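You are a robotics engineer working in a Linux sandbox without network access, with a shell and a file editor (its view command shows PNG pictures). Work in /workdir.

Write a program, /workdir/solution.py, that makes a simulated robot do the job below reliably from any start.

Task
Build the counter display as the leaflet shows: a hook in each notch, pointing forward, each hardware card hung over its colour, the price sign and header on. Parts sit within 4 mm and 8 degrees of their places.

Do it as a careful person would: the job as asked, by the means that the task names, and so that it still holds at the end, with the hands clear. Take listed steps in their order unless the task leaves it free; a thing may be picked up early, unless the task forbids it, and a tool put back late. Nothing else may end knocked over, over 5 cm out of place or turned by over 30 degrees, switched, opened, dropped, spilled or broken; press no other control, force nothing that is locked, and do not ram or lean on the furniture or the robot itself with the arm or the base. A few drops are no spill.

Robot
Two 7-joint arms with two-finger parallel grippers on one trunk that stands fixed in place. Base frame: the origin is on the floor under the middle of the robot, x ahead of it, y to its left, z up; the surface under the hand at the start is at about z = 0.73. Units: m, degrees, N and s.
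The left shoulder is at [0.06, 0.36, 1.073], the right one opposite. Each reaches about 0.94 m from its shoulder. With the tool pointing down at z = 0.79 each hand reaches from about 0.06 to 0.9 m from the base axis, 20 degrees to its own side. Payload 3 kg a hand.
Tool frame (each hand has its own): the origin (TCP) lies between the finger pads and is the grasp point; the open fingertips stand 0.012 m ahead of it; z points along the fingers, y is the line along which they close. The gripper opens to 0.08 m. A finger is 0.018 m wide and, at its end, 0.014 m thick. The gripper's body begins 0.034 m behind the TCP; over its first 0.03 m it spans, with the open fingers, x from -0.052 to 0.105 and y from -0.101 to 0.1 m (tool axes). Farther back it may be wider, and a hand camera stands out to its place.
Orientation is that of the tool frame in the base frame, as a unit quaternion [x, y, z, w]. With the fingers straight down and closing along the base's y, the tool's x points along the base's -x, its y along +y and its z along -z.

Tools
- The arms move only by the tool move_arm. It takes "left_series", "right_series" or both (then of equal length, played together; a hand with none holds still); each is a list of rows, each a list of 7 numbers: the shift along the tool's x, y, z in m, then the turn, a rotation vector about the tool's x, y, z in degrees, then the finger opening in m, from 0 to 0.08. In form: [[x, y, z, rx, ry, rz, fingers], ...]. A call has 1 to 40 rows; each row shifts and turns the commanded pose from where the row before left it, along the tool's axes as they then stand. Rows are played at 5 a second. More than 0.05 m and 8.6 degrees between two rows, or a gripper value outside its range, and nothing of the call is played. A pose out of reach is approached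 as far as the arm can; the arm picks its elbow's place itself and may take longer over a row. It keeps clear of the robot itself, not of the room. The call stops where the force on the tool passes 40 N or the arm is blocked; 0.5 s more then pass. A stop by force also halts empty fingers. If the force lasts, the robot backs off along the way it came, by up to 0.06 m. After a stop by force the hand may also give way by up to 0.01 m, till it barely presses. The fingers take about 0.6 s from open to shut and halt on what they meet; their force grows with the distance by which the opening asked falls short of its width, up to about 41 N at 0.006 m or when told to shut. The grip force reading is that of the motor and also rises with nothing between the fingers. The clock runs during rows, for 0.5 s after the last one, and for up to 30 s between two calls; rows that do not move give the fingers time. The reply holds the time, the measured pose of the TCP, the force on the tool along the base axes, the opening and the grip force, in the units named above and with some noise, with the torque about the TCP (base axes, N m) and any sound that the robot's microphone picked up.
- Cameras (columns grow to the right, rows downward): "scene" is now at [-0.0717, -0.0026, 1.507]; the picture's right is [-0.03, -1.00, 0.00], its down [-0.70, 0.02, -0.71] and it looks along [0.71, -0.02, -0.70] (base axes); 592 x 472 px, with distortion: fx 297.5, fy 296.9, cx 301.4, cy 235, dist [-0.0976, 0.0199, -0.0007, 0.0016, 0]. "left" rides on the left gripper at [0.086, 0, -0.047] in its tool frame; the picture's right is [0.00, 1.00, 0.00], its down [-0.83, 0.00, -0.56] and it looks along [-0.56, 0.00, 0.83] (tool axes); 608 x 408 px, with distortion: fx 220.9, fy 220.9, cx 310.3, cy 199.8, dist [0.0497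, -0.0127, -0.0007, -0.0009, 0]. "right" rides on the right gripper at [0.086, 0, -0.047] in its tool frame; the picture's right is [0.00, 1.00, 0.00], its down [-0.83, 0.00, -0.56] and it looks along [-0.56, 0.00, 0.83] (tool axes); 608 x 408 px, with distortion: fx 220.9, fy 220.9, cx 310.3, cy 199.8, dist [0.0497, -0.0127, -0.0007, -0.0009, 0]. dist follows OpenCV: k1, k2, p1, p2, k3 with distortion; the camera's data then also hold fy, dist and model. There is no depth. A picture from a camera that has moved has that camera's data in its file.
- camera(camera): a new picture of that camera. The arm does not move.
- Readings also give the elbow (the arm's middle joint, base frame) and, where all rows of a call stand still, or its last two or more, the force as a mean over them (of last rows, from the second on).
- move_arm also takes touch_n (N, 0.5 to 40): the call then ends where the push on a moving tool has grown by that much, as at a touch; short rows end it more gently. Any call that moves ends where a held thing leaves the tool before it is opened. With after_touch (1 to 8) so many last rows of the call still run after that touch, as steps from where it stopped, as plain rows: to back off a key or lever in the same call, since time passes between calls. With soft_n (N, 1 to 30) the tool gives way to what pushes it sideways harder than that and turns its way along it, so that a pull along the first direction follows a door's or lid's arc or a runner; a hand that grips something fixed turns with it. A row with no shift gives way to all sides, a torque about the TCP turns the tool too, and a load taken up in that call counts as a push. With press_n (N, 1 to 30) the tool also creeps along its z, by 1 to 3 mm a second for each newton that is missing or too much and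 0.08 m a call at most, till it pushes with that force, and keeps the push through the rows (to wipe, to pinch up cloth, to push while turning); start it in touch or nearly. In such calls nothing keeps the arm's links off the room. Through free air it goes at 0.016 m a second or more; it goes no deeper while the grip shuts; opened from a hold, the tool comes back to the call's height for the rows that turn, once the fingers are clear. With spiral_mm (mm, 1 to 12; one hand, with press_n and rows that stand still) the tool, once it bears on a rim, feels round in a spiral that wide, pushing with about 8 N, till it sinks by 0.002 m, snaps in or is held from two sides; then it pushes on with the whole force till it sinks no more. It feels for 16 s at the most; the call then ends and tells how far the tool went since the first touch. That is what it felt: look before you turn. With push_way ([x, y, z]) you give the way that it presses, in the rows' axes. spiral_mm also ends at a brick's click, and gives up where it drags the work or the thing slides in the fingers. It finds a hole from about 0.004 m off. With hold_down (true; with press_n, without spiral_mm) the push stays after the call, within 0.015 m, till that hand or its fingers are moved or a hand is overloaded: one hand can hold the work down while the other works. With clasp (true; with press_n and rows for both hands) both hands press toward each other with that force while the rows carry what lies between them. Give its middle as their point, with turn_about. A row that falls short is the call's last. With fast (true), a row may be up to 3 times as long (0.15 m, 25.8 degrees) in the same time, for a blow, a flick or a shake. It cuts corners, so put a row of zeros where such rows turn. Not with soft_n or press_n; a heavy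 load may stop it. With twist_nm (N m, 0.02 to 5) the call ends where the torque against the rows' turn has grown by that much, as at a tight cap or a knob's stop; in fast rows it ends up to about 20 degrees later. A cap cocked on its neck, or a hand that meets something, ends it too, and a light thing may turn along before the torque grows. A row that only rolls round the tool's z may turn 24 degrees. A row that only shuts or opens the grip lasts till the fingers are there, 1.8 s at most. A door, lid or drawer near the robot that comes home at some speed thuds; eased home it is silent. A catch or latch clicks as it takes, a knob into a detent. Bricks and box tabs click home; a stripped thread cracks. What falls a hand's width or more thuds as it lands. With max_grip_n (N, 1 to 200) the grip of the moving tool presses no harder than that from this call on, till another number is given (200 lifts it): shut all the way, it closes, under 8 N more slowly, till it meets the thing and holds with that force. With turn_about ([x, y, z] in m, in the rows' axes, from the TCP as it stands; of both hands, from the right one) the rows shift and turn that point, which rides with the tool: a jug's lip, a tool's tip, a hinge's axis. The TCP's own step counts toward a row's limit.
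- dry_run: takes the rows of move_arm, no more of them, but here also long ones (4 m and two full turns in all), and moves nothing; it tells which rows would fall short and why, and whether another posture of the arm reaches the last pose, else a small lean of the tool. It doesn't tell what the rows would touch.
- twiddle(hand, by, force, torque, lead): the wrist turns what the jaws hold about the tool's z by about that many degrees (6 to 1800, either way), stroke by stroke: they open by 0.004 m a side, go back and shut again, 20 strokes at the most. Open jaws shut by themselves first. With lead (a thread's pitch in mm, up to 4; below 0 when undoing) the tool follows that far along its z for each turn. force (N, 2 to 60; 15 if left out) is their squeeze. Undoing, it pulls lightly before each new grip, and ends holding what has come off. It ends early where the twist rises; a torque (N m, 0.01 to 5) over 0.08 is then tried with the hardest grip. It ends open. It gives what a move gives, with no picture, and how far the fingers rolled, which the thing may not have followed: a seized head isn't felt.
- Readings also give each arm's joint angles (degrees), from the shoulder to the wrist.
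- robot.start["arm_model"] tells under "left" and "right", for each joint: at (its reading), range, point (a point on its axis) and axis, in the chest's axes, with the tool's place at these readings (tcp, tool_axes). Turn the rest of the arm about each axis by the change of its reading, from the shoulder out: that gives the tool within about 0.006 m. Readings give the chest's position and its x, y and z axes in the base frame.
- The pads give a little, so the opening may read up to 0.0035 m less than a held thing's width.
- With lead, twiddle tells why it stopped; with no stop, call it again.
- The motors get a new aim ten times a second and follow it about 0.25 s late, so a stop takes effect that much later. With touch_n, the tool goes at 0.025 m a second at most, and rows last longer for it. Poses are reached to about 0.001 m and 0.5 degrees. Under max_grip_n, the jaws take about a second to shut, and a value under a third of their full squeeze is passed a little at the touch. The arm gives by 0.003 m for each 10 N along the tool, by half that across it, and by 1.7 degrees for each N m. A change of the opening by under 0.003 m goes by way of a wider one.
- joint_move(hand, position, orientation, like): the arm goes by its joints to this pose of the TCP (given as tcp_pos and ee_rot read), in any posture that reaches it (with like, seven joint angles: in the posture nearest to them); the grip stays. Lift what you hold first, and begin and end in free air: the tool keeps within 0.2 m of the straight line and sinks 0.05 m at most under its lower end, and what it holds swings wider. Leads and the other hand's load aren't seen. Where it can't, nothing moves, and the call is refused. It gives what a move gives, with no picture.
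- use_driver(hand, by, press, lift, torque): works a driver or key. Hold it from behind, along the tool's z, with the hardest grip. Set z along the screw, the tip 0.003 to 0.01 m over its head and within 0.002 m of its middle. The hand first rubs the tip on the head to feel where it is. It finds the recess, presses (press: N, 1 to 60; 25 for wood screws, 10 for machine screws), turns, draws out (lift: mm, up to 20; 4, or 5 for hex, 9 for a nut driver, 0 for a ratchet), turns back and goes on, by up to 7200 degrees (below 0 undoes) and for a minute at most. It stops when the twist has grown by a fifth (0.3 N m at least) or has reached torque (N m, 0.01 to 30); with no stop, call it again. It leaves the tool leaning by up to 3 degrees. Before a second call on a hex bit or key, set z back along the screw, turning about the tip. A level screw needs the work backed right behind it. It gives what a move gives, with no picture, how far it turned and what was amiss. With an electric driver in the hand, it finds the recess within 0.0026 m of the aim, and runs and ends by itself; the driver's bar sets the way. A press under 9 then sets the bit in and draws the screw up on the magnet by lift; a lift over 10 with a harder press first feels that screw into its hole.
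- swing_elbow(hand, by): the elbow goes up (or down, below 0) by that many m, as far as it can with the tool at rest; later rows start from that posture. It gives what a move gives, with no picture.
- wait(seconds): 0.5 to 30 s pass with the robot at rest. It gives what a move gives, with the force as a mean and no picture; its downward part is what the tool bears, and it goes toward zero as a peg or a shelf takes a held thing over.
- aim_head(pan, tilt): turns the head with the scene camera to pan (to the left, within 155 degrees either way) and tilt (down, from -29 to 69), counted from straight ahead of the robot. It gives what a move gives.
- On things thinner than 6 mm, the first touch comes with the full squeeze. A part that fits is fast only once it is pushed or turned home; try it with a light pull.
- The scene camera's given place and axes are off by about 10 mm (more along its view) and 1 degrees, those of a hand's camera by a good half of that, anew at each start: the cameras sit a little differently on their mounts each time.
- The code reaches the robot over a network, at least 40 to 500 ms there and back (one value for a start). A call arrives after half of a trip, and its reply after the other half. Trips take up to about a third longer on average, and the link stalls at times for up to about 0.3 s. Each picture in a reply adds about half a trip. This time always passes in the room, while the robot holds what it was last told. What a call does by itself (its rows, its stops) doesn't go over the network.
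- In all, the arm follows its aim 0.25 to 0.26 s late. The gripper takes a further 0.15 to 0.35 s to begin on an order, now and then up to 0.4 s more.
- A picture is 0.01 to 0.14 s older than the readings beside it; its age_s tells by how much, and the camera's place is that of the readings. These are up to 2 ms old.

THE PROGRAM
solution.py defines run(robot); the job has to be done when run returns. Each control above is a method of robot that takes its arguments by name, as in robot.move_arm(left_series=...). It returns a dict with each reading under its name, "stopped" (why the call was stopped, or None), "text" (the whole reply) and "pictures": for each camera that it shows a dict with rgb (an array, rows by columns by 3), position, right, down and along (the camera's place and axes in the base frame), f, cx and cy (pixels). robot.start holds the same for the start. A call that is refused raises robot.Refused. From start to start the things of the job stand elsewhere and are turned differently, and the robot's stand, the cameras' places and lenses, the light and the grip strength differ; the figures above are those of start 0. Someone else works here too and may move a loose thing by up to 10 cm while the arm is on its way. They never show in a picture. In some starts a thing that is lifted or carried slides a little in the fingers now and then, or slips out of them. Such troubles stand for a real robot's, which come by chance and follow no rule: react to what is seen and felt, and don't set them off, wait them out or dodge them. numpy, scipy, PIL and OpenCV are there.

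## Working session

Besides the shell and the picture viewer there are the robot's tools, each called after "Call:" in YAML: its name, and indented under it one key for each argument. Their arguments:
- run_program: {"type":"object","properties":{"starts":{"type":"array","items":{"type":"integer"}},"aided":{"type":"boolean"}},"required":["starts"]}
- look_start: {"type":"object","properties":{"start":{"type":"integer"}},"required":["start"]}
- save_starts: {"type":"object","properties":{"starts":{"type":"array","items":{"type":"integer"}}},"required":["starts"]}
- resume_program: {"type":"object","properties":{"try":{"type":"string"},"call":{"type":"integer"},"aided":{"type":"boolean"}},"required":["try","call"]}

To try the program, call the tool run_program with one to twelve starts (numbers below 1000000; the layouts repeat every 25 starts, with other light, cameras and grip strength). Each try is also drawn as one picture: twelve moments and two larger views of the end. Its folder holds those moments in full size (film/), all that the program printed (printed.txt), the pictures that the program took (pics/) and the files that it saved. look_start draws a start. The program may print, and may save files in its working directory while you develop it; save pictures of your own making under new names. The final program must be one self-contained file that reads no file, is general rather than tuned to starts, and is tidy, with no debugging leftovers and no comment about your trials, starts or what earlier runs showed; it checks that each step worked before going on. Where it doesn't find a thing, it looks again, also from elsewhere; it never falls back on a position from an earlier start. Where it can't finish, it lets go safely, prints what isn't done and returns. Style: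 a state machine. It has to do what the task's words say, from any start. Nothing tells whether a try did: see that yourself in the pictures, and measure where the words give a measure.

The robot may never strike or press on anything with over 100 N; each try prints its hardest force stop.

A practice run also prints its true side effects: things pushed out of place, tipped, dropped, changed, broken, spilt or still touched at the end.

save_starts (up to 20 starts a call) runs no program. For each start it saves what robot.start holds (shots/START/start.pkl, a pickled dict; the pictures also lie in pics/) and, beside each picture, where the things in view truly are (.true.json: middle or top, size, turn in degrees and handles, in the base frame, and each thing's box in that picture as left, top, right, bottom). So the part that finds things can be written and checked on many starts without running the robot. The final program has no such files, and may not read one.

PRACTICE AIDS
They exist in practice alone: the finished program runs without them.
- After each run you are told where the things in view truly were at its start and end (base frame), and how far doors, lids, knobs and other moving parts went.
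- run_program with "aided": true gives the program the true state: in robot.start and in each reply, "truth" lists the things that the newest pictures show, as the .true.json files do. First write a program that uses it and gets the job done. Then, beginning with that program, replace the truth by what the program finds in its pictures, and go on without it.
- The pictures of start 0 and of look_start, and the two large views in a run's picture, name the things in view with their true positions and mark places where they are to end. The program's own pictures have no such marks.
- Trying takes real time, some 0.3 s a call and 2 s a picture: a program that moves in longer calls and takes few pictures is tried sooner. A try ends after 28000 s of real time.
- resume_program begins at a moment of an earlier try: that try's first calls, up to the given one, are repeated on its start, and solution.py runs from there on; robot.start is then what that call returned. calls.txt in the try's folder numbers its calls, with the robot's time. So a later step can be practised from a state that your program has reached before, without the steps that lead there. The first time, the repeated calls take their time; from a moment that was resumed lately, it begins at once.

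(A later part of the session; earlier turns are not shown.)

Call:
run_program:
  starts: [200,201,202,203,204,205,206,207]

```text
start 200: the program ran to its end; ended at 1349 s after 739 calls; force stops 0; side effects: none; picture: runs/026_start200/film.png
truly, at the start (base frame, m): display post middle [0.825, 0.21, 0.835], turned -90.0 degrees; display post middle [0.825, 0.29, 0.835], turned -90.0 degrees; display crossbar middle [0.665, -0.03, 0.76], turned -90.0 degrees; display hook middle [0.699, 0.173, 0.752], turned 85.0 degrees; display hook middle [0.886, 0.303, 0.752], turned -176.0 degrees; display hook middle [0.661, 0.362, 0.752], turned -132.0 degrees; display hook middle [0.836, 0.397, 0.752], turned 108.0 degrees; red hardware card middle [0.92, -0.284, 0.739], turned -32.0 degrees; yellow hardware card middle [0.667, -0.393, 0.747], turned 175.0 degrees; blue hardware card middle [0.703, -0.453, 0.748], turned 117.0 degrees; green hardware card middle [0.855, -0.368, 0.747], turned 171.0 degrees; price sign middle [0.625, -0.33, 0.761], turned -90.0 degrees; header sign middle [0.544, 0.102, 0.768], turned -86.0 degrees; counter display board middle [0.725, -0.03, 0.746], turned -90.0 degrees; display plinth middle [0.787, -0.03, 0.766], turned -90.0 degrees
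truly, at the end (base frame, m): display post middle [0.809, -0.18, 0.852], turned -90.0 degrees; display post middle [0.809, 0.12, 0.852], turned -90.0 degrees; display crossbar middle [0.809, -0.03, 0.918], turned -90.0 degrees; display hook middle [0.779, -0.132, 0.915], turned -90.0 degrees; display hook middle [0.78, 0.073, 0.915], turned -90.0 degrees; display hook middle [0.779, -0.064, 0.915], turned -90.0 degrees; display hook middle [0.779, 0.003, 0.915], turned -90.0 degrees; red hardware card middle [0.774, 0.073, 0.87], turned 90.0 degrees; yellow hardware card middle [0.773, 0.004, 0.87], turned 89.0 degrees; blue hardware card middle [0.774, -0.064, 0.87], turned 89.0 degrees; green hardware card middle [0.771, -0.132, 0.869], turned 90.0 degrees; price sign middle [0.748, -0.03, 0.777], turned -90.0 degrees; header sign middle [0.807, -0.031, 0.959], turned -90.0 degrees
approach: the hook is not where it was
The display is built.

start 201: the program ran to its end; ended at 1065 s after 687 calls; force stops 0; side effects: none; picture: runs/026_start201/film.png
truly, at the start (base frame, m): display post middle [0.825, 0.11, 0.835], turned -90.0 degrees; display post middle [0.825, 0.19, 0.835], turned -90.0 degrees; display crossbar middle [0.665, -0.13, 0.76], turned -90.0 degrees; display hook middle [0.8, 0.275, 0.752], turned -58.0 degrees; display hook middle [0.72, 0.152, 0.752], turned -105.0 degrees; display hook middle [0.666, 0.4, 0.742], turned -137.0 degrees; display hook middle [0.581, 0.172, 0.752], turned 176.0 degrees; red hardware card middle [0.665, -0.352, 0.747], turned -11.0 degrees; yellow hardware card middle [0.912, -0.349, 0.742], turned -157.0 degrees; blue hardware card middle [0.853, -0.411, 0.747], turned -20.0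 degrees; green hardware card middle [0.594, -0.497, 0.747], turned 90.0 degrees; price sign middle [0.625, -0.43, 0.761], turned -90.0 degrees; header sign middle [0.575, -0.251, 0.773], turned 87.0 degrees; counter display board middle [0.725, -0.13, 0.746], turned -90.0 degrees; display plinth middle [0.787, -0.13, 0.766], turned -90.0 degrees
truly, at the end (base frame, m): display post middle [0.809, -0.28, 0.851], turned -90.0 degrees; display post middle [0.81, 0.02, 0.851], turned -90.0 degrees; display crossbar middle [0.809, -0.131, 0.918], turned 90.0 degrees; display hook middle [0.78, -0.097, 0.916], turned -90.0 degrees; display hook middle [0.78, -0.165, 0.916], turned -90.0 degrees; display hook middle [0.78, -0.028, 0.916], turned -90.0 degrees; display hook middle [0.78, -0.232, 0.916], turned -90.0 degrees; red hardware card middle [0.774, -0.028, 0.87], turned 89.0 degrees; yellow hardware card middle [0.776, -0.097, 0.87], turned 90.0 degrees; blue hardware card middle [0.774, -0.165, 0.87], turned 90.0 degrees; green hardware card middle [0.775, -0.232, 0.87], turned 89.0 degrees; price sign middle [0.748, -0.131, 0.777], turned -90.0 degrees; header sign middle [0.807, -0.131, 0.959], turned -90.0 degrees
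the red card sits badly and is taken again
The display is built.

start 202: the program ran to its end; ended at 1432 s after 807 calls; force stops 0; side effects: none; picture: runs/026_start202/film.png
truly, at the start (base frame, m): display post middle [0.825, 0.11, 0.835], turned -90.0 degrees; display post middle [0.825, 0.19, 0.835], turned -90.0 degrees; display crossbar middle [0.689, -0.23, 0.759], turned 89.0 degrees; display hook middle [0.752, 0.162, 0.752], turned -147.0 degrees; display hook middle [0.592, 0.163, 0.752], turned 30.0 degrees; display hook middle [0.884, 0.246, 0.76], turned -66.0 degrees; display hook middle [0.62, 0.273, 0.752], turned -96.0 degrees; red hardware card middle [0.846, -0.15, 0.762], turned -73.0 degrees; yellow hardware card middle [0.665, -0.548, 0.747], turned 170.0 degrees; blue hardware card middle [0.57, -0.456, 0.747], turned -8.0 degrees; green hardware card middle [0.728, -0.448, 0.75], turned -75.0 degrees; price sign middle [0.625, -0.43, 0.761], turned -90.0 degrees; header sign middle [0.6, -0.13, 0.773], turned -90.0 degrees; counter display board middle [0.725, -0.13, 0.746], turned -90.0 degrees; display plinth middle [0.787, -0.13, 0.766], turned -90.0 degrees
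truly, at the end (base frame, m): display post middle [0.81, -0.28, 0.851], turned -90.0 degrees; display post middle [0.81, 0.02, 0.851], turned -90.0 degrees; display crossbar middle [0.809, -0.13, 0.918], turned 90.0 degrees; display hook middle [0.78, -0.164, 0.916], turned -90.0 degrees; display hook middle [0.78, -0.231, 0.916], turned -90.0 degrees; display hook middle [0.78, -0.028, 0.916], turned -90.0 degrees; display hook middle [0.78, -0.095, 0.916], turned -90.0 degrees; red hardware card middle [0.775, -0.028, 0.87], turned 88.0 degrees; yellow hardware card middle [0.775, -0.096, 0.87], turned 92.0 degrees; blue hardware card middle [0.775, -0.165, 0.87], turned 89.0 degrees; green hardware card middle [0.774, -0.232, 0.87], turned 91.0 degrees; price sign middle [0.748, -0.131, 0.777], turned -90.0 degrees; header sign middle [0.808, -0.131, 0.959], turned -90.0 degrees
approach: the hook is not where it was
the blue card sits badly and is taken again
The display is built.

start 203: the program ran to its end; ended at 1115 s after 748 calls; force stops 0; side effects: none; picture: runs/026_start203/film.png
truly, at the start (base frame, m): display post middle [0.825, 0.21, 0.835], turned -90.0 degrees; display post middle [0.825, 0.29, 0.835], turned -90.0 degrees; display crossbar middle [0.665, -0.03, 0.76], turned -90.0 degrees; display hook middle [0.766, 0.297, 0.752], turned -172.0 degrees; display hook middle [0.665, 0.479, 0.742], turned -83.0 degrees; display hook middle [0.887, 0.476, 0.742], turned 80.0 degrees; display hook middle [0.515, 0.172, 0.738], turned -39.0 degrees; red hardware card middle [0.55, -0.371, 0.746], turned 118.0 degrees; yellow hardware card middle [0.867, -0.276, 0.747], turned 21.0 degrees; blue hardware card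 middle [0.665, -0.33, 0.747], turned -177.0 degrees; green hardware card middle [0.892, -0.424, 0.747], turned 155.0 degrees; price sign middle [0.625, -0.33, 0.761], turned -90.0 degrees; header sign middle [0.6, -0.03, 0.773], turned -90.0 degrees; counter display board middle [0.725, -0.03, 0.746], turned -90.0 degrees; display plinth middle [0.787, -0.03, 0.766], turned -90.0 degrees
truly, at the end (base frame, m): display post middle [0.81, -0.181, 0.851], turned -90.0 degrees; display post middle [0.81, 0.12, 0.852], turned -90.0 degrees; display crossbar middle [0.809, -0.03, 0.918], turned -90.0 degrees; display hook middle [0.78, -0.132, 0.916], turned -90.0 degrees; display hook middle [0.78, -0.064, 0.916], turned -90.0 degrees; display hook middle [0.78, 0.004, 0.916], turned -90.0 degrees; display hook middle [0.78, 0.071, 0.916], turned -90.0 degrees; red hardware card middle [0.775, 0.071, 0.87], turned 90.0 degrees; yellow hardware card middle [0.776, 0.005, 0.87], turned 90.0 degrees; blue hardware card middle [0.774, -0.063, 0.87], turned 90.0 degrees; green hardware card middle [0.776, -0.131, 0.87], turned 92.0 degrees; price sign middle [0.748, -0.031, 0.777], turned -90.0 degrees; header sign middle [0.808, -0.031, 0.959], turned -90.0 degrees
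carry: the green card has slipped out of the left hand
The display is built.

start 204: the program ran to its end; ended at 1309 s after 819 calls; force stops 0; side effects: none; picture: runs/026_start204/film.png
truly, at the start (base frame, m): display post middle [0.825, 0.21, 0.835], turned -90.0 degrees; display post middle [0.825, 0.29, 0.835], turned -90.0 degrees; display crossbar middle [0.669, -0.142, 0.758], turned -88.0 degrees; display hook middle [0.728, 0.237, 0.752], turned 28.0 degrees; display hook middle [0.561, 0.203, 0.752], turned -25.0 degrees; display hook middle [0.934, 0.297, 0.742], turned 139.0 degrees; display hook middle [0.735, 0.174, 0.752], turned 86.0 degrees; red hardware card middle [0.859, -0.247, 0.747], turned 35.0 degrees; yellow hardware card middle [0.79, -0.33, 0.75], turned 30.0 degrees; blue hardware card middle [0.81, -0.48, 0.744], turned 40.0 degrees; green hardware card middle [0.542, -0.327, 0.744], turned 80.0 degrees; price sign middle [0.625, -0.33, 0.761], turned -90.0 degrees; header sign middle [0.599, -0.062, 0.773], turned 89.0 degrees; counter display board middle [0.725, -0.03, 0.746], turned -90.0 degrees; display plinth middle [0.787, -0.03, 0.766], turned -90.0 degrees
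truly, at the end (base frame, m): display post middle [0.81, 0.12, 0.851], turned -180.0 degrees; display post middle [0.81, -0.18, 0.851], turned 0.0 degrees; display crossbar middle [0.809, -0.03, 0.918], turned -90.0 degrees; display hook middle [0.78, 0.071, 0.916], turned -90.0 degrees; display hook middle [0.78, -0.132, 0.916], turned -90.0 degrees; display hook middle [0.78, 0.004, 0.916], turned -90.0 degrees; display hook middle [0.78, -0.065, 0.916], turned -90.0 degrees; red hardware card middle [0.775, 0.072, 0.87], turned 87.0 degrees; yellow hardware card middle [0.774, 0.004, 0.87], turned 89.0 degrees; blue hardware card middle [0.775, -0.065, 0.87], turned 90.0 degrees; green hardware card middle [0.773, -0.132, 0.87], turned 91.0 degrees; price sign middle [0.749, -0.03, 0.777], turned -90.0 degrees; header sign middle [0.808, -0.03, 0.959], turned 90.0 degrees
The display is built.

start 205: the program ran to its end; ended at 1956 s after 1073 calls; force stops 0; side effects: none; picture: runs/026_start205/film.png
truly, at the start (base frame, m): display post middle [0.825, 0.21, 0.835], turned -90.0 degrees; display post middle [0.825, 0.29, 0.835], turned -90.0 degrees; display crossbar middle [0.665, -0.03, 0.76], turned -90.0 degrees; display hook middle [0.529, 0.207, 0.738], turned -113.0 degrees; display hook middle [0.63, 0.349, 0.752], turned -99.0 degrees; display hook middle [0.793, 0.405, 0.752], turned 84.0 degrees; display hook middle [0.887, 0.283, 0.76], turned -36.0 degrees; red hardware card middle [0.823, -0.222, 0.772], turned -10.0 degrees; yellow hardware card middle [0.541, -0.244, 0.743], turned 13.0 degrees; blue hardware card middle [0.709, -0.189, 0.747], turned 0.0 degrees; green hardware card middle [0.909, -0.372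, 0.743], turned -14.0 degrees; price sign middle [0.625, -0.33, 0.761], turned -90.0 degrees; header sign middle [0.626, 0.088, 0.773], turned -91.0 degrees; counter display board middle [0.725, -0.03, 0.746], turned -90.0 degrees; display plinth middle [0.787, -0.03, 0.766], turned -90.0 degrees
truly, at the end (base frame, m): display post middle [0.81, -0.18, 0.851], turned -90.0 degrees; display post middle [0.81, 0.12, 0.851], turned -90.0 degrees; display crossbar middle [0.809, -0.031, 0.918], turned -90.0 degrees; display hook middle [0.78, 0.004, 0.916], turned -90.0 degrees; display hook middle [0.78, -0.064, 0.916], turned -90.0 degrees; display hook middle [0.78, -0.132, 0.916], turned -90.0 degrees; display hook middle [0.78, 0.072, 0.916], turned -90.0 degrees; red hardware card middle [0.774, 0.072, 0.87], turned -91.0 degrees; yellow hardware card middle [0.775, 0.004, 0.87], turned 92.0 degrees; blue hardware card middle [0.776, -0.065, 0.87], turned 91.0 degrees; green hardware card middle [0.774, -0.132, 0.87], turned 90.0 degrees; price sign middle [0.749, -0.03, 0.777], turned -90.0 degrees; header sign middle [0.808, -0.031, 0.959], turned -90.0 degrees
carry: the hook has slipped out of the left hand
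carry: the hook has slipped out of the left hand
lift: the hook has slipped out of the left hand
the hook sits badly and is taken again
lift: the yellow card is caught on something
the price sign sits badly and is taken again
approach: the price sign is not where it was
The display is built.

start 206: the program ran to its end; ended at 1158 s after 698 calls; force stops 0; side effects: none; picture: runs/026_start206/film.png
truly, at the start (base frame, m): display post middle [0.825, 0.11, 0.835], turned -90.0 degrees; display post middle [0.825, 0.19, 0.835], turned -90.0 degrees; display crossbar middle [0.665, -0.13, 0.76], turned -90.0 degrees; display hook middle [0.838, 0.249, 0.752], turned 139.0 degrees; display hook middle [0.632, 0.299, 0.752], turned 161.0 degrees; display hook middle [0.863, 0.136, 0.752], turned 174.0 degrees; display hook middle [0.618, 0.4, 0.742], turned 159.0 degrees; red hardware card middle [0.645, -0.361, 0.747], turned -84.0 degrees; yellow hardware card middle [0.769, -0.371, 0.747], turned -27.0 degrees; blue hardware card middle [0.69, -0.509, 0.75], turned 86.0 degrees; green hardware card middle [0.907, -0.47, 0.743], turned -2.0 degrees; price sign middle [0.625, -0.43, 0.761], turned -90.0 degrees; header sign middle [0.6, -0.13, 0.773], turned -90.0 degrees; counter display board middle [0.725, -0.13, 0.746], turned -90.0 degrees; display plinth middle [0.787, -0.13, 0.766], turned -90.0 degrees
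truly, at the end (base frame, m): display post middle [0.81, -0.28, 0.851], turned -90.0 degrees; display post middle [0.81, 0.02, 0.851], turned -90.0 degrees; display crossbar middle [0.81, -0.13, 0.919], turned -90.0 degrees; display hook middle [0.78, -0.028, 0.915], turned -90.0 degrees; display hook middle [0.78, -0.164, 0.915], turned -90.0 degrees; display hook middle [0.78, -0.231, 0.916], turned -90.0 degrees; display hook middle [0.78, -0.095, 0.915], turned -90.0 degrees; red hardware card middle [0.773, -0.028, 0.869], turned 92.0 degrees; yellow hardware card middle [0.775, -0.095, 0.87], turned 90.0 degrees; blue hardware card middle [0.774, -0.164, 0.87], turned 90.0 degrees; green hardware card middle [0.953, -0.521, 0.737], turned -11.0 degrees; price sign middle [0.748, -0.131, 0.777], turned -90.0 degrees; header sign middle [0.576, 0.123, 0.773], turned -90.0 degrees
Not done: green card, header

start 207: the program ran to its end; ended at 1472 s after 790 calls; force stops 0; side effects: none; picture: runs/026_start207/film.png
truly, at the start (base frame, m): display post middle [0.825, 0.21, 0.835], turned -90.0 degrees; display post middle [0.825, 0.29, 0.835], turned -90.0 degrees; display crossbar middle [0.665, -0.03, 0.76], turned -90.0 degrees; display hook middle [0.941, 0.295, 0.742], turned 40.0 degrees; display hook middle [0.715, 0.371, 0.752], turned 46.0 degrees; display hook middle [0.663, 0.224, 0.752], turned -173.0 degrees; display hook middle [0.618, 0.263, 0.752], turned -173.0 degrees; red hardware card middle [0.885, -0.27, 0.747], turned 156.0 degrees; yellow hardware card middle [0.746, -0.325, 0.749], turned -111.0 degrees; blue hardware card middle [0.659, -0.304, 0.747], turned -2.0 degrees; green hardware card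 middle [0.878, -0.405, 0.747], turned -123.0 degrees; price sign middle [0.625, -0.33, 0.761], turned -90.0 degrees; header sign middle [0.563, -0.203, 0.773], turned -86.0 degrees; counter display board middle [0.725, -0.03, 0.746], turned -90.0 degrees
truly, at the end (base frame, m): display post middle [0.81, -0.18, 0.852], turned -90.0 degrees; display post middle [0.809, 0.12, 0.852], turned -90.0 degrees; display crossbar middle [0.809, -0.029, 0.918], turned -90.0 degrees; display hook middle [0.779, 0.073, 0.916], turned -90.0 degrees; display hook middle [0.779, 0.005, 0.916], turned -90.0 degrees; display hook middle [0.779, -0.064, 0.916], turned -90.0 degrees; display hook middle [0.78, -0.132, 0.916], turned -90.0 degrees; red hardware card middle [0.774, 0.073, 0.87], turned 90.0 degrees; yellow hardware card middle [0.774, 0.005, 0.87], turned 89.0 degrees; blue hardware card middle [0.774, -0.064, 0.87], turned 90.0 degrees; green hardware card middle [0.773, -0.132, 0.869], turned 91.0 degrees; price sign middle [0.749, -0.031, 0.777], turned -90.0 degrees; header sign middle [0.807, -0.031, 0.959], turned -90.0 degrees
carry: the blue card has slipped out of the left hand
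The display is built.
```

```bash
cd /workdir; ls runs/026_start206 | head; tail -130 runs/026_start206/calls.txt | cut -c1-170 | awk 'NR%2==0' | head -80
```

```text
calls.txt
film
film.png
pics
printed.txt
solution.py
570 947.0 s joint_move
572 947.4 s camera
574 950.6 s move_arm
576 952.4 s move_arm
578 952.9 s camera
580 955.6 s move_arm
582 959.5 s move_arm
584 961.9 s move_arm
586 963.8 s move_arm
588 964.8 s camera
590 966.7 s move_arm
592 968.4 s move_arm
594 975.5 s camera
596 977.4 s move_arm
598 982.1 s move_arm
600 982.6 s camera
602 990.9 s joint_move
604 994.8 s joint_move
606 996.8 s camera
608 1000.2 s camera
610 1003.9 s move_arm
612 1005.6 s move_arm
614 1007.8 s move_arm
616 1011.2 s camera
618 1014.7 s joint_move
620 1017.9 s move_arm
622 1021.1 s move_arm
624 1024.5 s camera
626 1032.0 s joint_move
628 1035.1 s joint_move
630 1038.7 s joint_move
632 1042.0 s joint_move
634 1044.1 s joint_move
636 1047.4 s joint_move
638 1051.0 s joint_move
640 1055.4 s joint_move
642 1057.5 s camera
644 1060.4 s camera
646 1064.1 s camera
648 1067.5 s joint_move
650 1070.0 s joint_move
652 1074.0 s joint_move
654 1077.2 s joint_move
656 1080.9 s joint_move
658 1088.1 s camera
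660 1090.7 s camera
662 1093.3 s camera
664 1095.5 s camera
666 1097.4 s camera
668 1101.2 s camera
670 1104.7 s camera
672 1110.8 s joint_move
674 1113.7 s joint_move
676 1116.7 s joint_move
678 1118.2 s joint_move
680 1121.0 s camera
682 1124.3 s camera
684 1127.9 s camera
686 1131.4 s camera
688 1140.1 s joint_move
690 1143.8 s joint_move
692 1146.0 s joint_move
694 1148.7 s camera
696 1153.2 s joint_move
698 1157.5 s joint_move
```

View /workdir/runs/026_start206/film.png

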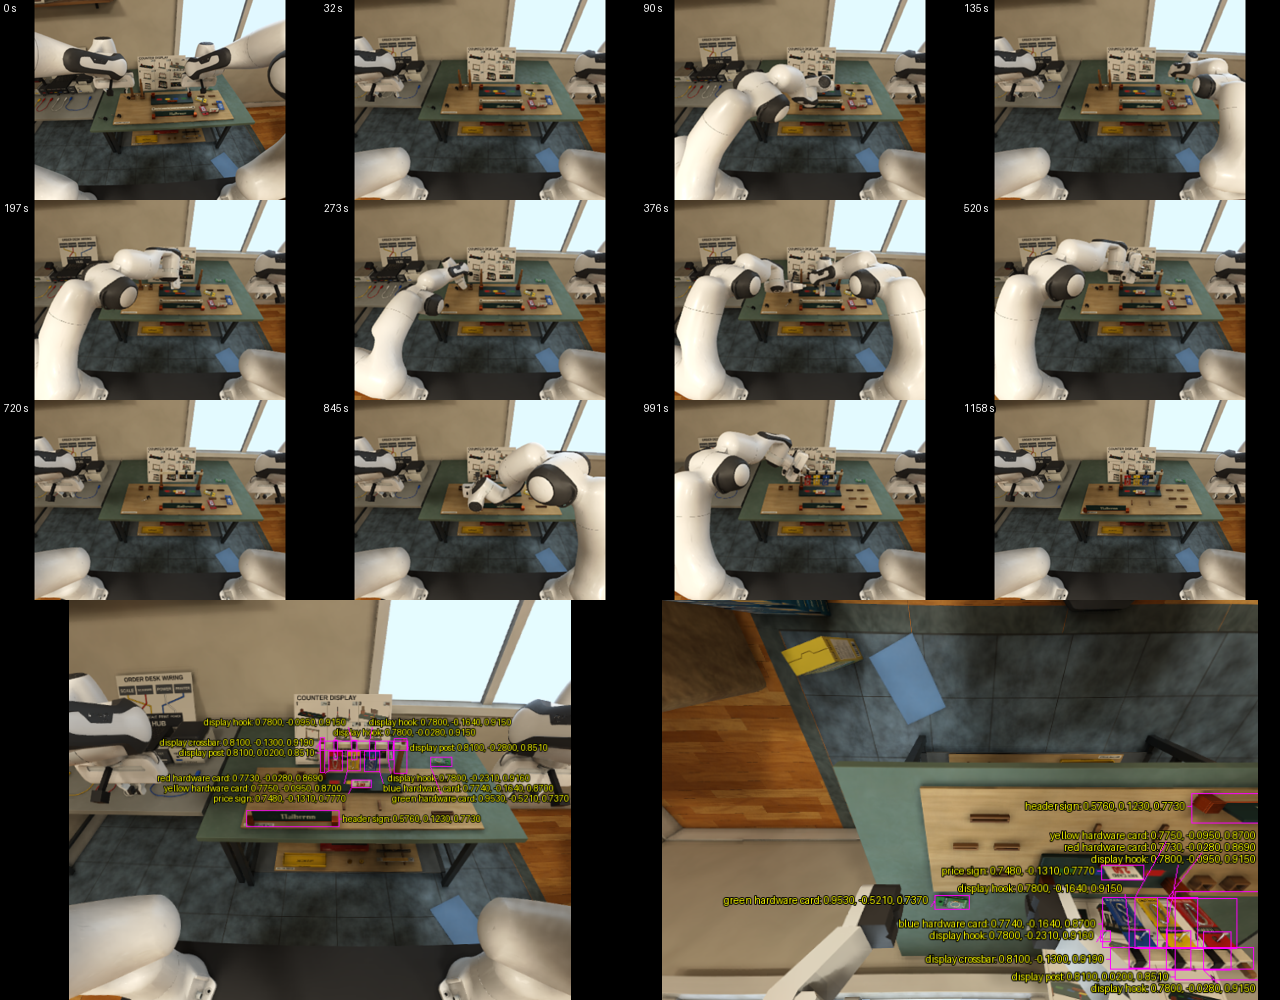

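```bash
cd /workdir; for d in runs/024_start*; do echo $d $(tail -2 $d/printed.txt | head -1 | cut -c1-100); done; for d in runs/023_start*; do echo $d $(tail -2 $d/printed.txt | head -1| cut -c1-100); done; cat dev/t_state.py; cat dev/t_fall.py; cat dev/tracer.py
```

```text
runs/024_start125 Not done: hook over red, red card, yellow card, blue card, green card, header
runs/024_start126 The display is built.
runs/024_start130 The display is built.
runs/024_start132 The display is built.
runs/024_start133 The display is built.
runs/024_start134 The display is built.
runs/024_start144 Not done: price sign, crossbar, hook over green, hook over blue, hook over yellow, hook over red, re
runs/024_start145 Not done: yellow card, header
runs/023_start107 Not done: hook over red, red card, yellow card, blue card, green card, header
runs/023_start115 The display is built.
runs/023_start117 The display is built.
runs/023_start119 Not done: header
runs/023_start120 Not done: header
runs/023_start121 The display is built.
runs/023_start122 The display is built.
runs/023_start124 The display is built.
"""python dev/t_state.py STATE.pk : plan on from a saved state, kinematically"""
import sys; sys.path.insert(0,'/workdir/dev')
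from tracer import *
class L(Loader):
    def persistent_load(s,p): return None if p[0]=='view' else Loader.persistent_load(s,p)
l=L(gzip.open(sys.argv[1],'rb')); l.views=[]; b=l.load()['b']; w=b.world; S=b.strategy
for a in b.rig.arms: b.rig.readings[a.side+'_joint angles']=np.degrees(a.parked)
for it in range(int(sys.argv[2])):
    place=next((p for p in w.places if not p.part),None)
    if not place: break
    t0=time.time(); e=S.errand(place)
    if not e:
        leg=S.last_resort(place); print('NONE',place.name,'drag' if leg else '',[p.name+where(w,p) for p in w.loose()],'%.0fs'%(time.time()-t0))
        if not leg: break
        print('  drag',leg.arm.side,lean(leg.part.pose@leg.grip.poses[0]),leg.destination.way*1000,(leg.part.pose@leg.grip.poses[0])[:3,3]*1000); leg.part.pose=moved(leg.part.pose,leg.destination.way[0]*(1,1,0)); continue
    leg=e[1]; q=leg.part; d=leg.destination; old=w.place_of(q)
    if old: old.part=None
    s='%s%s up %s w%.0f%s %s (%s)'%(q.name,where(w,q),q.pose[2,:3].round(1),leg.grip.widths[0]*1000,'' if leg.grip.firm[0] else '~',leg.arm.side,lean(q.pose@leg.grip.takes[0]))
    q.pose=d.pose
    if d.place: d.place.fill(q)
    print(s,'->',d.place.name if d.place else where(w,q),q.pose[2,:3].round(1),'%.0fs'%(time.time()-t0),flush=True)
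"""python dev/t_fall.py KIND N seed : drop the due part at random rests and see whether the strategy gets it into its place"""
import sys,glob,copy
sys.path.insert(0,'/workdir/dev')
from tracer import *
class L(Loader):
    def persistent_load(s,p): return None if p[0]=='view' else Loader.persistent_load(s,p)
word,N,seed=sys.argv[1],int(sys.argv[2]),int(sys.argv[3]); rng=np.random.default_rng(seed)
cands=[]
for d in glob.glob('/workdir/runs/024_start*')+glob.glob('/workdir/runs/023_start*')+glob.glob('/workdir/runs/017_start*'):
    P=open(d+'/printed.txt').read().split('\n')
    for a,c in zip(P,P[1:]):
        if a.startswith('LEG') and word in a.split(':')[0] and word in a.split(':')[1].split('[')[0] and 'approach' in c:
            cands.append(d+'/state%04d_choose.pk'%int(re.search(r'#(\d+)',c).group(1)))
cands=sorted(f for f in cands if os.path.exists(f))
def settle(w,p,T):
    ob=w.obstacles(p); S=p.shape.solid
    def drop(T):
        zs=np.arange(0.06,-0.03,-0.0005); g=S.gaps(np.array([moved(T,Z*z) for z in zs]),ob,0.001); k=(g<0).argmax()
        return None if k==0 else moved(T,Z*zs[k-1])
    com=p.shape.middle if p.kind not in (HOOK,HEADER) else np.array([-0.008,0,0.012]) if p.kind is HOOK else np.array([0,0,0.0355])
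    T=drop(T)
    if T is None: return None
    for it in range(25):
        c=apply(T,com); best=T
        for ax in (T[:3,0],T[:3,1],T[:3,2]):
            if abs(ax[2])>0.8: continue
            for deg in (-4,4,-1.5,1.5):
                U_=drop(pose(c)@turn(ax,deg)@pose(-c)@T)
                if U_ is not None and apply(U_,com)[2]<apply(best,com)[2]-1e-4: best=U_
        if best is T: break
        T=best
    return T
ok=0
for n in (map(int,sys.argv[4:]) if sys.argv[4:] else range(N)):
    rng=np.random.default_rng([seed,n])
    f=cands[rng.integers(len(cands))]
    l=L(gzip.open(f,'rb')); l.views=[]; b=l.load()['b']; w=b.world; S=b.strategy
    for a in b.rig.arms: b.rig.readings[a.side+'_joint angles']=np.degrees(a.parked)
    place=next(p for p in w.places if not p.part); e=S.errand(place)
    p=e[1].part if e and place.takes(e[1].part) else next(p for p in w.loose() if place.takes(p))
    while True:
        k=rng.integers(len(p.kind.rests)); rest=p.kind.rests[k]
        if p.kind in (HEADER,PRICE) and k!=1: continue
        yaw=rng.uniform(0,360); 
        T=w.board@shift(rng.uniform(-0.17,0.16),rng.uniform(-0.4,0.4)*rng.choice([0.5,1]))@turn(Z,yaw)@rest
        if p.kind in (HEADER,CROSSBAR):
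            ax=T[:3,1]; T=pose(T[:3,3])@turn(Z,90-np.degrees(np.arctan2(ax[1],ax[0]))+rng.normal(0,20)+180*rng.integers(2))@pose(-T[:3,3])@T
        T=settle(w,p,T)
        if T is not None and apply(T,p.shape.corners)[:,0].min()>0.515 and apply(T,p.shape.middle)[2]<0.79: break
    p.pose=T; p.misses=[]; out=[]; t0=time.time(); desc='%s %s up %s'%(p.name,where(w,p),T[2,:3].round(1))
    for it in range(14):
        place=next(p for p in w.places if not p.part); e=S.errand(place)
        if not e:
            S.slack=0; P=S.planner(p); out.append('NONE'+(' (drag)' if S.last_resort(place) else '')+' Z %s src %s'%(p.pose[:3,2].round(1),[(a.side,{int(x*1000):int((g.widths==x).sum()) for x in set(g.widths)}) for a,g,_ in P.any_sources()])); break
        leg=e[1]; q=leg.part; d=leg.destination
        old=w.place_of(q)
        if old: old.part=None
        out.append('%s w%.0f%s>%s'%('*' if q is p else q.name[:6],leg.grip.widths[0]*1000,'' if leg.grip.firm[0] else '~','place' if d.place else 'spot'))
        if sys.argv[4:]: print(place.name,q.name,where(w,q),q.pose[2,:3].round(1),out[-1],leg.arm.side,lean(q.pose@leg.grip.takes[0]),'->',(apply(inv(w.board)@d.pose,q.shape.middle)*1000).round(),d.pose[2,:3].round(1),lean(d.pose@leg.grip.poses[0]),'slack',S.slack,flush=True)
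        q.pose=d.pose
        if d.place: d.place.part=q
        else:
            R=min(q.kind.stable,key=lambda r:angle(r[2,:3],d.pose[2,:3])) 
            if angle(R[2,:3],d.pose[2,:3])>2: q.pose=settle(w,q,d.pose)
        if w.place_of(p): ok+=1; break
    if not w.place_of(p): W_=Saver(gzip.open('/tmp/fall_%s_%d_%d.pk'%(word,seed,n),'wb',1)); b.eyes.views=[]; b.plan=b.leg=None; W_.dump(dict(b=b)); del W_
    print('%d %s | %s | %.0fs'%(n,desc,'; '.join(out),time.time()-t0),flush=True)
print(word,ok,'of',N)
"""Dev wrapper: logs states, fits and truth; dumps cases and checkpoints."""
import os
for k in ('OMP_NUM_THREADS','OPENBLAS_NUM_THREADS'): os.environ[k]='1'
import sys,time,pickle,re,gzip,traceback,resource,shutil
import whole as W
from whole import *
cv2.setNumThreads(1)
np.set_printoptions(precision=1,suppress=True,linewidth=200)
U=np.array([1000]*3+[57.3]*3)
class Bot:
    def __init__(s,robot): s.r=robot; s.start=robot.start; s.Refused=robot.Refused; s.calls=0; s.cpu=0; s.now=robot.start['t']; s.pics=0; s.truth=None; s.t=0; s.out=open('moves.txt','w'); os.makedirs('img',exist_ok=True)
    def __getattr__(s,name):
        if name.startswith('__'): raise AttributeError(name)
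        def call(**k):
            s.calls+=1; cpu=time.process_time()-getattr(s,'cpu',0); t0=getattr(s,'now',0)
            try:
                r=getattr(s.r,name)(**k); s.cpu=time.process_time(); s.now=r.get('t',t0)
                if name=='joint_move':
                    dq=np.abs(np.array(B.rig.readings[k['hand']+'_joint angles'])-k['like']).max(); ex=r['t']-t0-min(cpu,30)-0.85-0.0225*dq
                    if ex>2.6: print('   ! slow joint_move #%d dq %.0f extra %.1f cpu %.1f w %.0f'%(s.calls,dq,ex,cpu,1000*r[k['hand']+'_grip_width']),flush=True)
            except s.Refused as e:
                print('   REFUSED',s.calls,name,str(e)[:120],file=s.out,flush=True); raise
            if name=='camera':
                s.pics+=1; s.truth=(r.get('truth') or [])+([t for t in s.truth or [] if t not in (r.get('truth') or [])] if getattr(s,'last',-9)==s.calls-1 else []); s.last=s.calls
                for c,p in r['pictures'].items():
                    p['tag']=(s.calls,c); cv2.imwrite('img/%04d_%s.png'%p['tag'],np.ascontiguousarray(p['rgb'][...,2::-1]),[cv2.IMWRITE_PNG_COMPRESSION,1])
            else:
                s.t=r['t']; h=k.get('hand') or ('left' if 'left_series' in k else 'right')
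                snd=[l for l in r['text'].split('\n') if 'heard' in l.lower()]
                rows=k.get(h+'_series')
                print(s.calls,'t%.0f'%s.t,name,h,len(rows) if rows else '',np.array(r[h+'_tcp_pos'])*1000,'F',r[h+'_ft_force'],r[h+'_ft_torque'],'w %.1f'%(1000*r[h+'_grip_width']),(r['stopped'] or '')[:70],snd or '',file=s.out,flush=True)
                if snd or r['stopped'] and 'changed by as much' not in r['stopped']: print('   ! call',s.calls,name,(r['stopped'] or '')[:100],snd,flush=True)
            return r
        return call
BOT=None
import json
OPT=json.load(open('/workdir/dev/opts.json'))
_view=View.__init__
def view_init(s,picture,*a,**k): _view(s,picture,*a,**k); s.tag=picture.get('tag')
View.__init__=view_init
def view_state(s): return dict(png=cv2.imencode('.png',s.rgb,[cv2.IMWRITE_PNG_COMPRESSION,1])[1] if KEEP else None,given=s.given,lens=s.lens,blockers=s.blockers,play=s.play,tag=s.tag,dir=getattr(s,'dir',os.getcwd()),balance=getattr(s,'balance',None))
KEEP=False
class Saver(pickle.Pickler):
    def persistent_id(s,o):
        if isinstance(o,Bot): return ('bot',)
        if isinstance(o,Kind) and o.name!='leaflet': return ('kind',o.name)
        if isinstance(o,Shape):
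            for n,sh in SHAPES.items():
                if sh is o: return ('shape',n)
            return ('card',int(o.opaque.paints[0]))
        if isinstance(o,View): return ('view',view_state(o))
        if isinstance(o,np.ndarray) and o.dtype==np.float32 and o.ndim==3 and o.size>1e5: return ('grid',)
        if isinstance(o,dict) and 'pictures' in o: return ('dict',{k:v for k,v in o.items() if k!='pictures'})
KINDS={k.name:k for k in (POST,PRICE,CROSSBAR,HEADER,HOOK,CARD)}
SHAPES={**{n:k.shape for n,k in KINDS.items()},'plinth':PLINTH,'leaflet':LEAFLET}
import functools
cards=functools.cache(lambda c:card_shape(Paint(c)))
def picture_of(st):
    return cv2.imread('%s/img/%04d_%s.png'%(st['dir'],*st['tag']))[...,::-1]
class Loader(pickle.Unpickler):
    bot=None
    def persistent_load(s,p):
        if p[0]=='bot': return s.bot
        if p[0]=='kind': return KINDS[p[1]]
        if p[0]=='shape': return SHAPES[p[1]]
        if p[0]=='card': return cards(p[1])
        if p[0]=='grid': return None
        if p[0]=='dict': return p[1]
        st=p[1]; v=View.__new__(View); v.rgb=np.ascontiguousarray(picture_of(st)); v.given,v.lens,v.blockers,v.tag,v.dir=st['given'],st['lens'],st['blockers'],st['tag'],st['dir']
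        v.tone=cv2.GaussianBlur((np.float32(v.rgb)/255)**1.6,(0,0),0.5); v.costs=None; v.play=st.get('play',1.0); v.blockers.paints[v.blockers.paints==0]=Paint.ROBOT; s.views.append(v); return v
def load(path,bot=None):
    L=Loader(gzip.open(path,'rb')); L.bot=bot; L.views=[]; d=L.load(); b=d['b']
    for l in b.eyes.lenses.values():
        px=np.stack(np.meshgrid(np.arange(0,l.width,2),np.arange(0,l.height,2)),-1)+0.5
        l.grid=np.ascontiguousarray(l.rays(px).T.reshape(3,*px.shape[:2]),np.float32)
    for v in L.views: v.weigh_colours(b.world.drawn())
    return d
def save(name,**d):
    with gzip.open(name,'wb',1) as f: Saver(f).dump(dict(b=B,truth=BOT.truth,**d))
def truth_of(part,truth):
    c=[t for t in truth or [] if all(w in t['name'] for w in part.name.split())]
    if not c or part.pose is None: return ''
    t=min(c,key=lambda t:np.linalg.norm(np.array(t['centre'])-part.middle))
    return 'err %s (yaw %s tilt %s)'%((part.middle-t['centre'])*1000,t['yaw'],t['tilt'])
def where(w,part): return 'lost' if part.pose is None else str((apply(inv(w.board),part.middle)*1000).round().astype(int))
def lean(T):
    z=T[:3,2]; return 'tilt %.0f az %.0f cam %+.1f'%(np.degrees(np.arccos(-z[2])),np.degrees(np.arctan2(z[1],z[0])),T[2,0])
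def wrap(cls,name,after,before=None):
    f=getattr(cls,name)
    def g(s,*a,**k):
        pre=before and before(s,*a,**k); r=f(s,*a,**k); after(s,r,pre,*a,**k); return r
    g.__name__=name; setattr(cls,name,g)
def stats(F,g,held=False): return 'none' if not g else 'trust %.1f g/a %.1f a %.0f e %.2f/%.0f d %.1f'%(F.trust(g),g.gain/max(g.area,1),g.area,g.edge_support/max(g.edge_length,1),g.edge_length,1000*g.doubt(F.shape.corners))
def install():
    def pre_follow(F,*poses):
        if len(F.sights)<=6: save('case%04d_follow_%s.pk'%(BOT.calls,F.part.name.replace(' ','_')),part=F.part,views=[s.view for s in F.sights],poses=poses)
    def post_follow(F,g,pre,*poses):
        if not g: print('    follow',F.part.name,'not in sight'); return
        T=F.part.pose; F.part.pose=g.pose; m=F.part.miss(T)
        if len(F.sights)<=3 or F.trust(g)<1 or m[0]>0.0015: print('    follow #%d'%BOT.calls,F.part.name,'%dv'%len(F.sights),stats(F,g),'moved %.1f %.1f'%(m[0]*1000,m[1]),truth_of(F.part,BOT.truth),flush=True)
        F.part.pose=T
    wrap(Finder,'follow',post_follow,pre_follow)
    def pre_hand(F,tool,grip): save('case%04d_hand_%s.pk'%(BOT.calls,F.part.name.replace(' ','_')),part=F.part,views=[s.view for s in F.sights],tool=tool,grip=grip)
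    def post_hand(F,g,pre,tool,grip):
        T=F.part.pose; F.part.pose=g.pose
        print('    hand #%d'%BOT.calls,'%dv'%len(F.sights),stats(F,g,True),'slid',untwist(inv(tool)@g.pose@inv(T)@tool)*U,truth_of(F.part,BOT.truth),flush=True); F.part.pose=T
    wrap(Finder,'in_hand',post_hand,pre_hand)
    def post_search(F,g,pre,seeds=()):
        T=F.part.pose; F.part.pose=g and g.pose
        if not g or F.trust(g)<1.2 or B.surveys>1 or B.leg: print('    search',F.part.name,len(F.sights),'views',stats(F,g),where(F.world,F.part),truth_of(F.part,BOT.truth),flush=True)
        F.part.pose=T
    wrap(Finder,'search',post_search)
    def post_gauge(E,r,pre,place,guesses):
        for part in guesses:
            S=E.world.seat(place); M=pose(part.shape.middle)
            print('    gauge %dv seat'%len(E.views),untwist(inv(E.world.board@place.home)@S)*U,'part-seat',untwist(inv(S@M)@part.like(S)@M)*U,'d %.1f'%(1000*guesses[part].doubt(part.shape.corners)),truth_of(part,BOT.truth),flush=True)
    wrap(Eyes,'gauge',post_gauge)
    def post_watch(E,r,pre,arm,site,room):
        if arm.other.parked_now(): print('    NO OBSERVER',flush=True); return
        v=(arm.other.pose@E.mounts[arm.other])[:3,3]-arm.load.middle
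        print('    observer dist %.0f elev %.0f az %.0f along-y %.2f'%(1000*np.linalg.norm(v),90-angle(v,Z),np.degrees(np.arctan2(v[1],v[0])),abs(unit(v)@arm.pose[:3,1])),flush=True)
    wrap(Eyes,'watch',post_watch)
    def errand(S,r,pre,place): B._due=place.name; r or print('NO ERRAND for',place.name,flush=True)
    wrap(Strategy,'errand',errand)
    def state(name):
        f=getattr(Builder,name)
        def g(b):
            save('state%04d_%s.pk'%(BOT.calls,name),state=name)
            if b.troubles>=OPT['troubles'] or os.path.exists('/workdir/dev/STOP') or time.time()-T0>OPT['seconds']: print('ABORT'); return State.DONE
            if name not in('choose','lift','release','route','grip','align','insert'): print('  %s #%d t=%.0f'%(name,BOT.calls,BOT.t),flush=True)
            drop=OPT.get('drop',{}).get(os.getcwd().split('start')[-1])
            drag=OPT.get('drag',{}).get(os.getcwd().split('start')[-1])
            if name=='choose' and drag and not b.world.lost() and getattr(b,'_dragged',0)<2:
                b._dragged=getattr(b,'_dragged',0)+1
                for p in sorted((p for p in b.world.loose() if p.kind.name==drag[b._dragged-1]),key=lambda p:-p.middle[0]):
                    b.leg=b.strategy.planner(p).dragged()
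                    if b.leg: print('TEST DRAG',p.name,where(b.world,p),lean(p.pose@b.leg.grip.poses[0]),b.leg.destination.way*1000,flush=True); return State.DRAG
            if drop and name==drop[3] and drop[0]==b.part.kind.name and not getattr(b,'_dropped',0) and b.place and sum(bool(p.part) for p in b.world.places if p.kind is b.part.kind)>=drop[4]:
                b._dropped=1; a=b.arm; m=b.part.middle; ax=b.part.pose[:3,1]*np.sign(b.part.pose[1,1]); print('TEST DROP',flush=True)
                a.glide(moved(a.aim,np.array(drop[2])/1000)); m=b.part.middle; a.glide(pose(m)@turn(ax,drop[1])@pose(-m)@a.aim); a.glide(a.aim,opening=0.06); a.note_slip()
            r=f(b); w=b.world
            if name=='survey': print('  board',w.board[:3,3]*1000,'; '.join(p.name+where(w,p) for p in w.parts),flush=True)
            if name in('choose','route') and r in(State.APPROACH,State.CARRY):
                l=b.leg; d=l.destination; key=(d.place,tuple(d.pose[:2,3].round(3)))
                if name=='choose' or key!=b._key:
                    print('%s %s %s%s w%.0f%s %s (%s) -> %s (%s) real %.0f cpu %.0f'%('LEG' if name=='choose' else '  RE-ROUTE',b._due+':',l.part.name,where(w,l.part),l.grip.widths[0]*1000,'' if l.grip.firm[0] else '~' if np.allclose(l.grip.takes,l.grip.poses) else '~~',l.arm.side,lean(l.part.pose@l.grip.takes[0]),d.place.name if d.place else (apply(inv(w.board)@d.pose,l.part.shape.middle)*1000).round(),lean(d.pose@l.grip.poses[0]),time.time()-T0,time.process_time()),flush=True)
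                b._key=key
            return r
        g.__name__=name; setattr(Builder,name,g)
    for s in State:
        if s is not State.DONE: state(s.name.lower())
    _feel=Arm.feel
    def feel(a,*targets,**k):
        r=_feel(a,*targets,**k)
        if r: print('    touch #%d short'%BOT.calls,(a.pose[:3,3]-targets[-1][:3,3])*1000,'F',a.force,np.array(a.reading('ft_torque'))*100,flush=True)
        return r
    Arm.feel=feel
def run(robot):
    global BOT,B,T0
    T0=time.time(); BOT=Bot(robot); install(); shutil.copy(W.__file__,'whole_used.py'); state=State.SURVEY
    if os.path.exists('/workdir/dev/resume.txt') and robot.start['t']>0:
        d=load(open('/workdir/dev/resume.txt').read().strip(),BOT); B=d['b']; state=State[d['state'].upper()]
    else: B=Builder(BOT)
    try: B.run(state)
    finally:
        print('end t=%.0f real %.0f cpu %.0f mem %.0f calls %d pics %d troubles %d'%(BOT.t,time.time()-T0,time.process_time(),resource.getrusage(0).ru_maxrss/1024,BOT.calls,BOT.pics,B.troubles))
```

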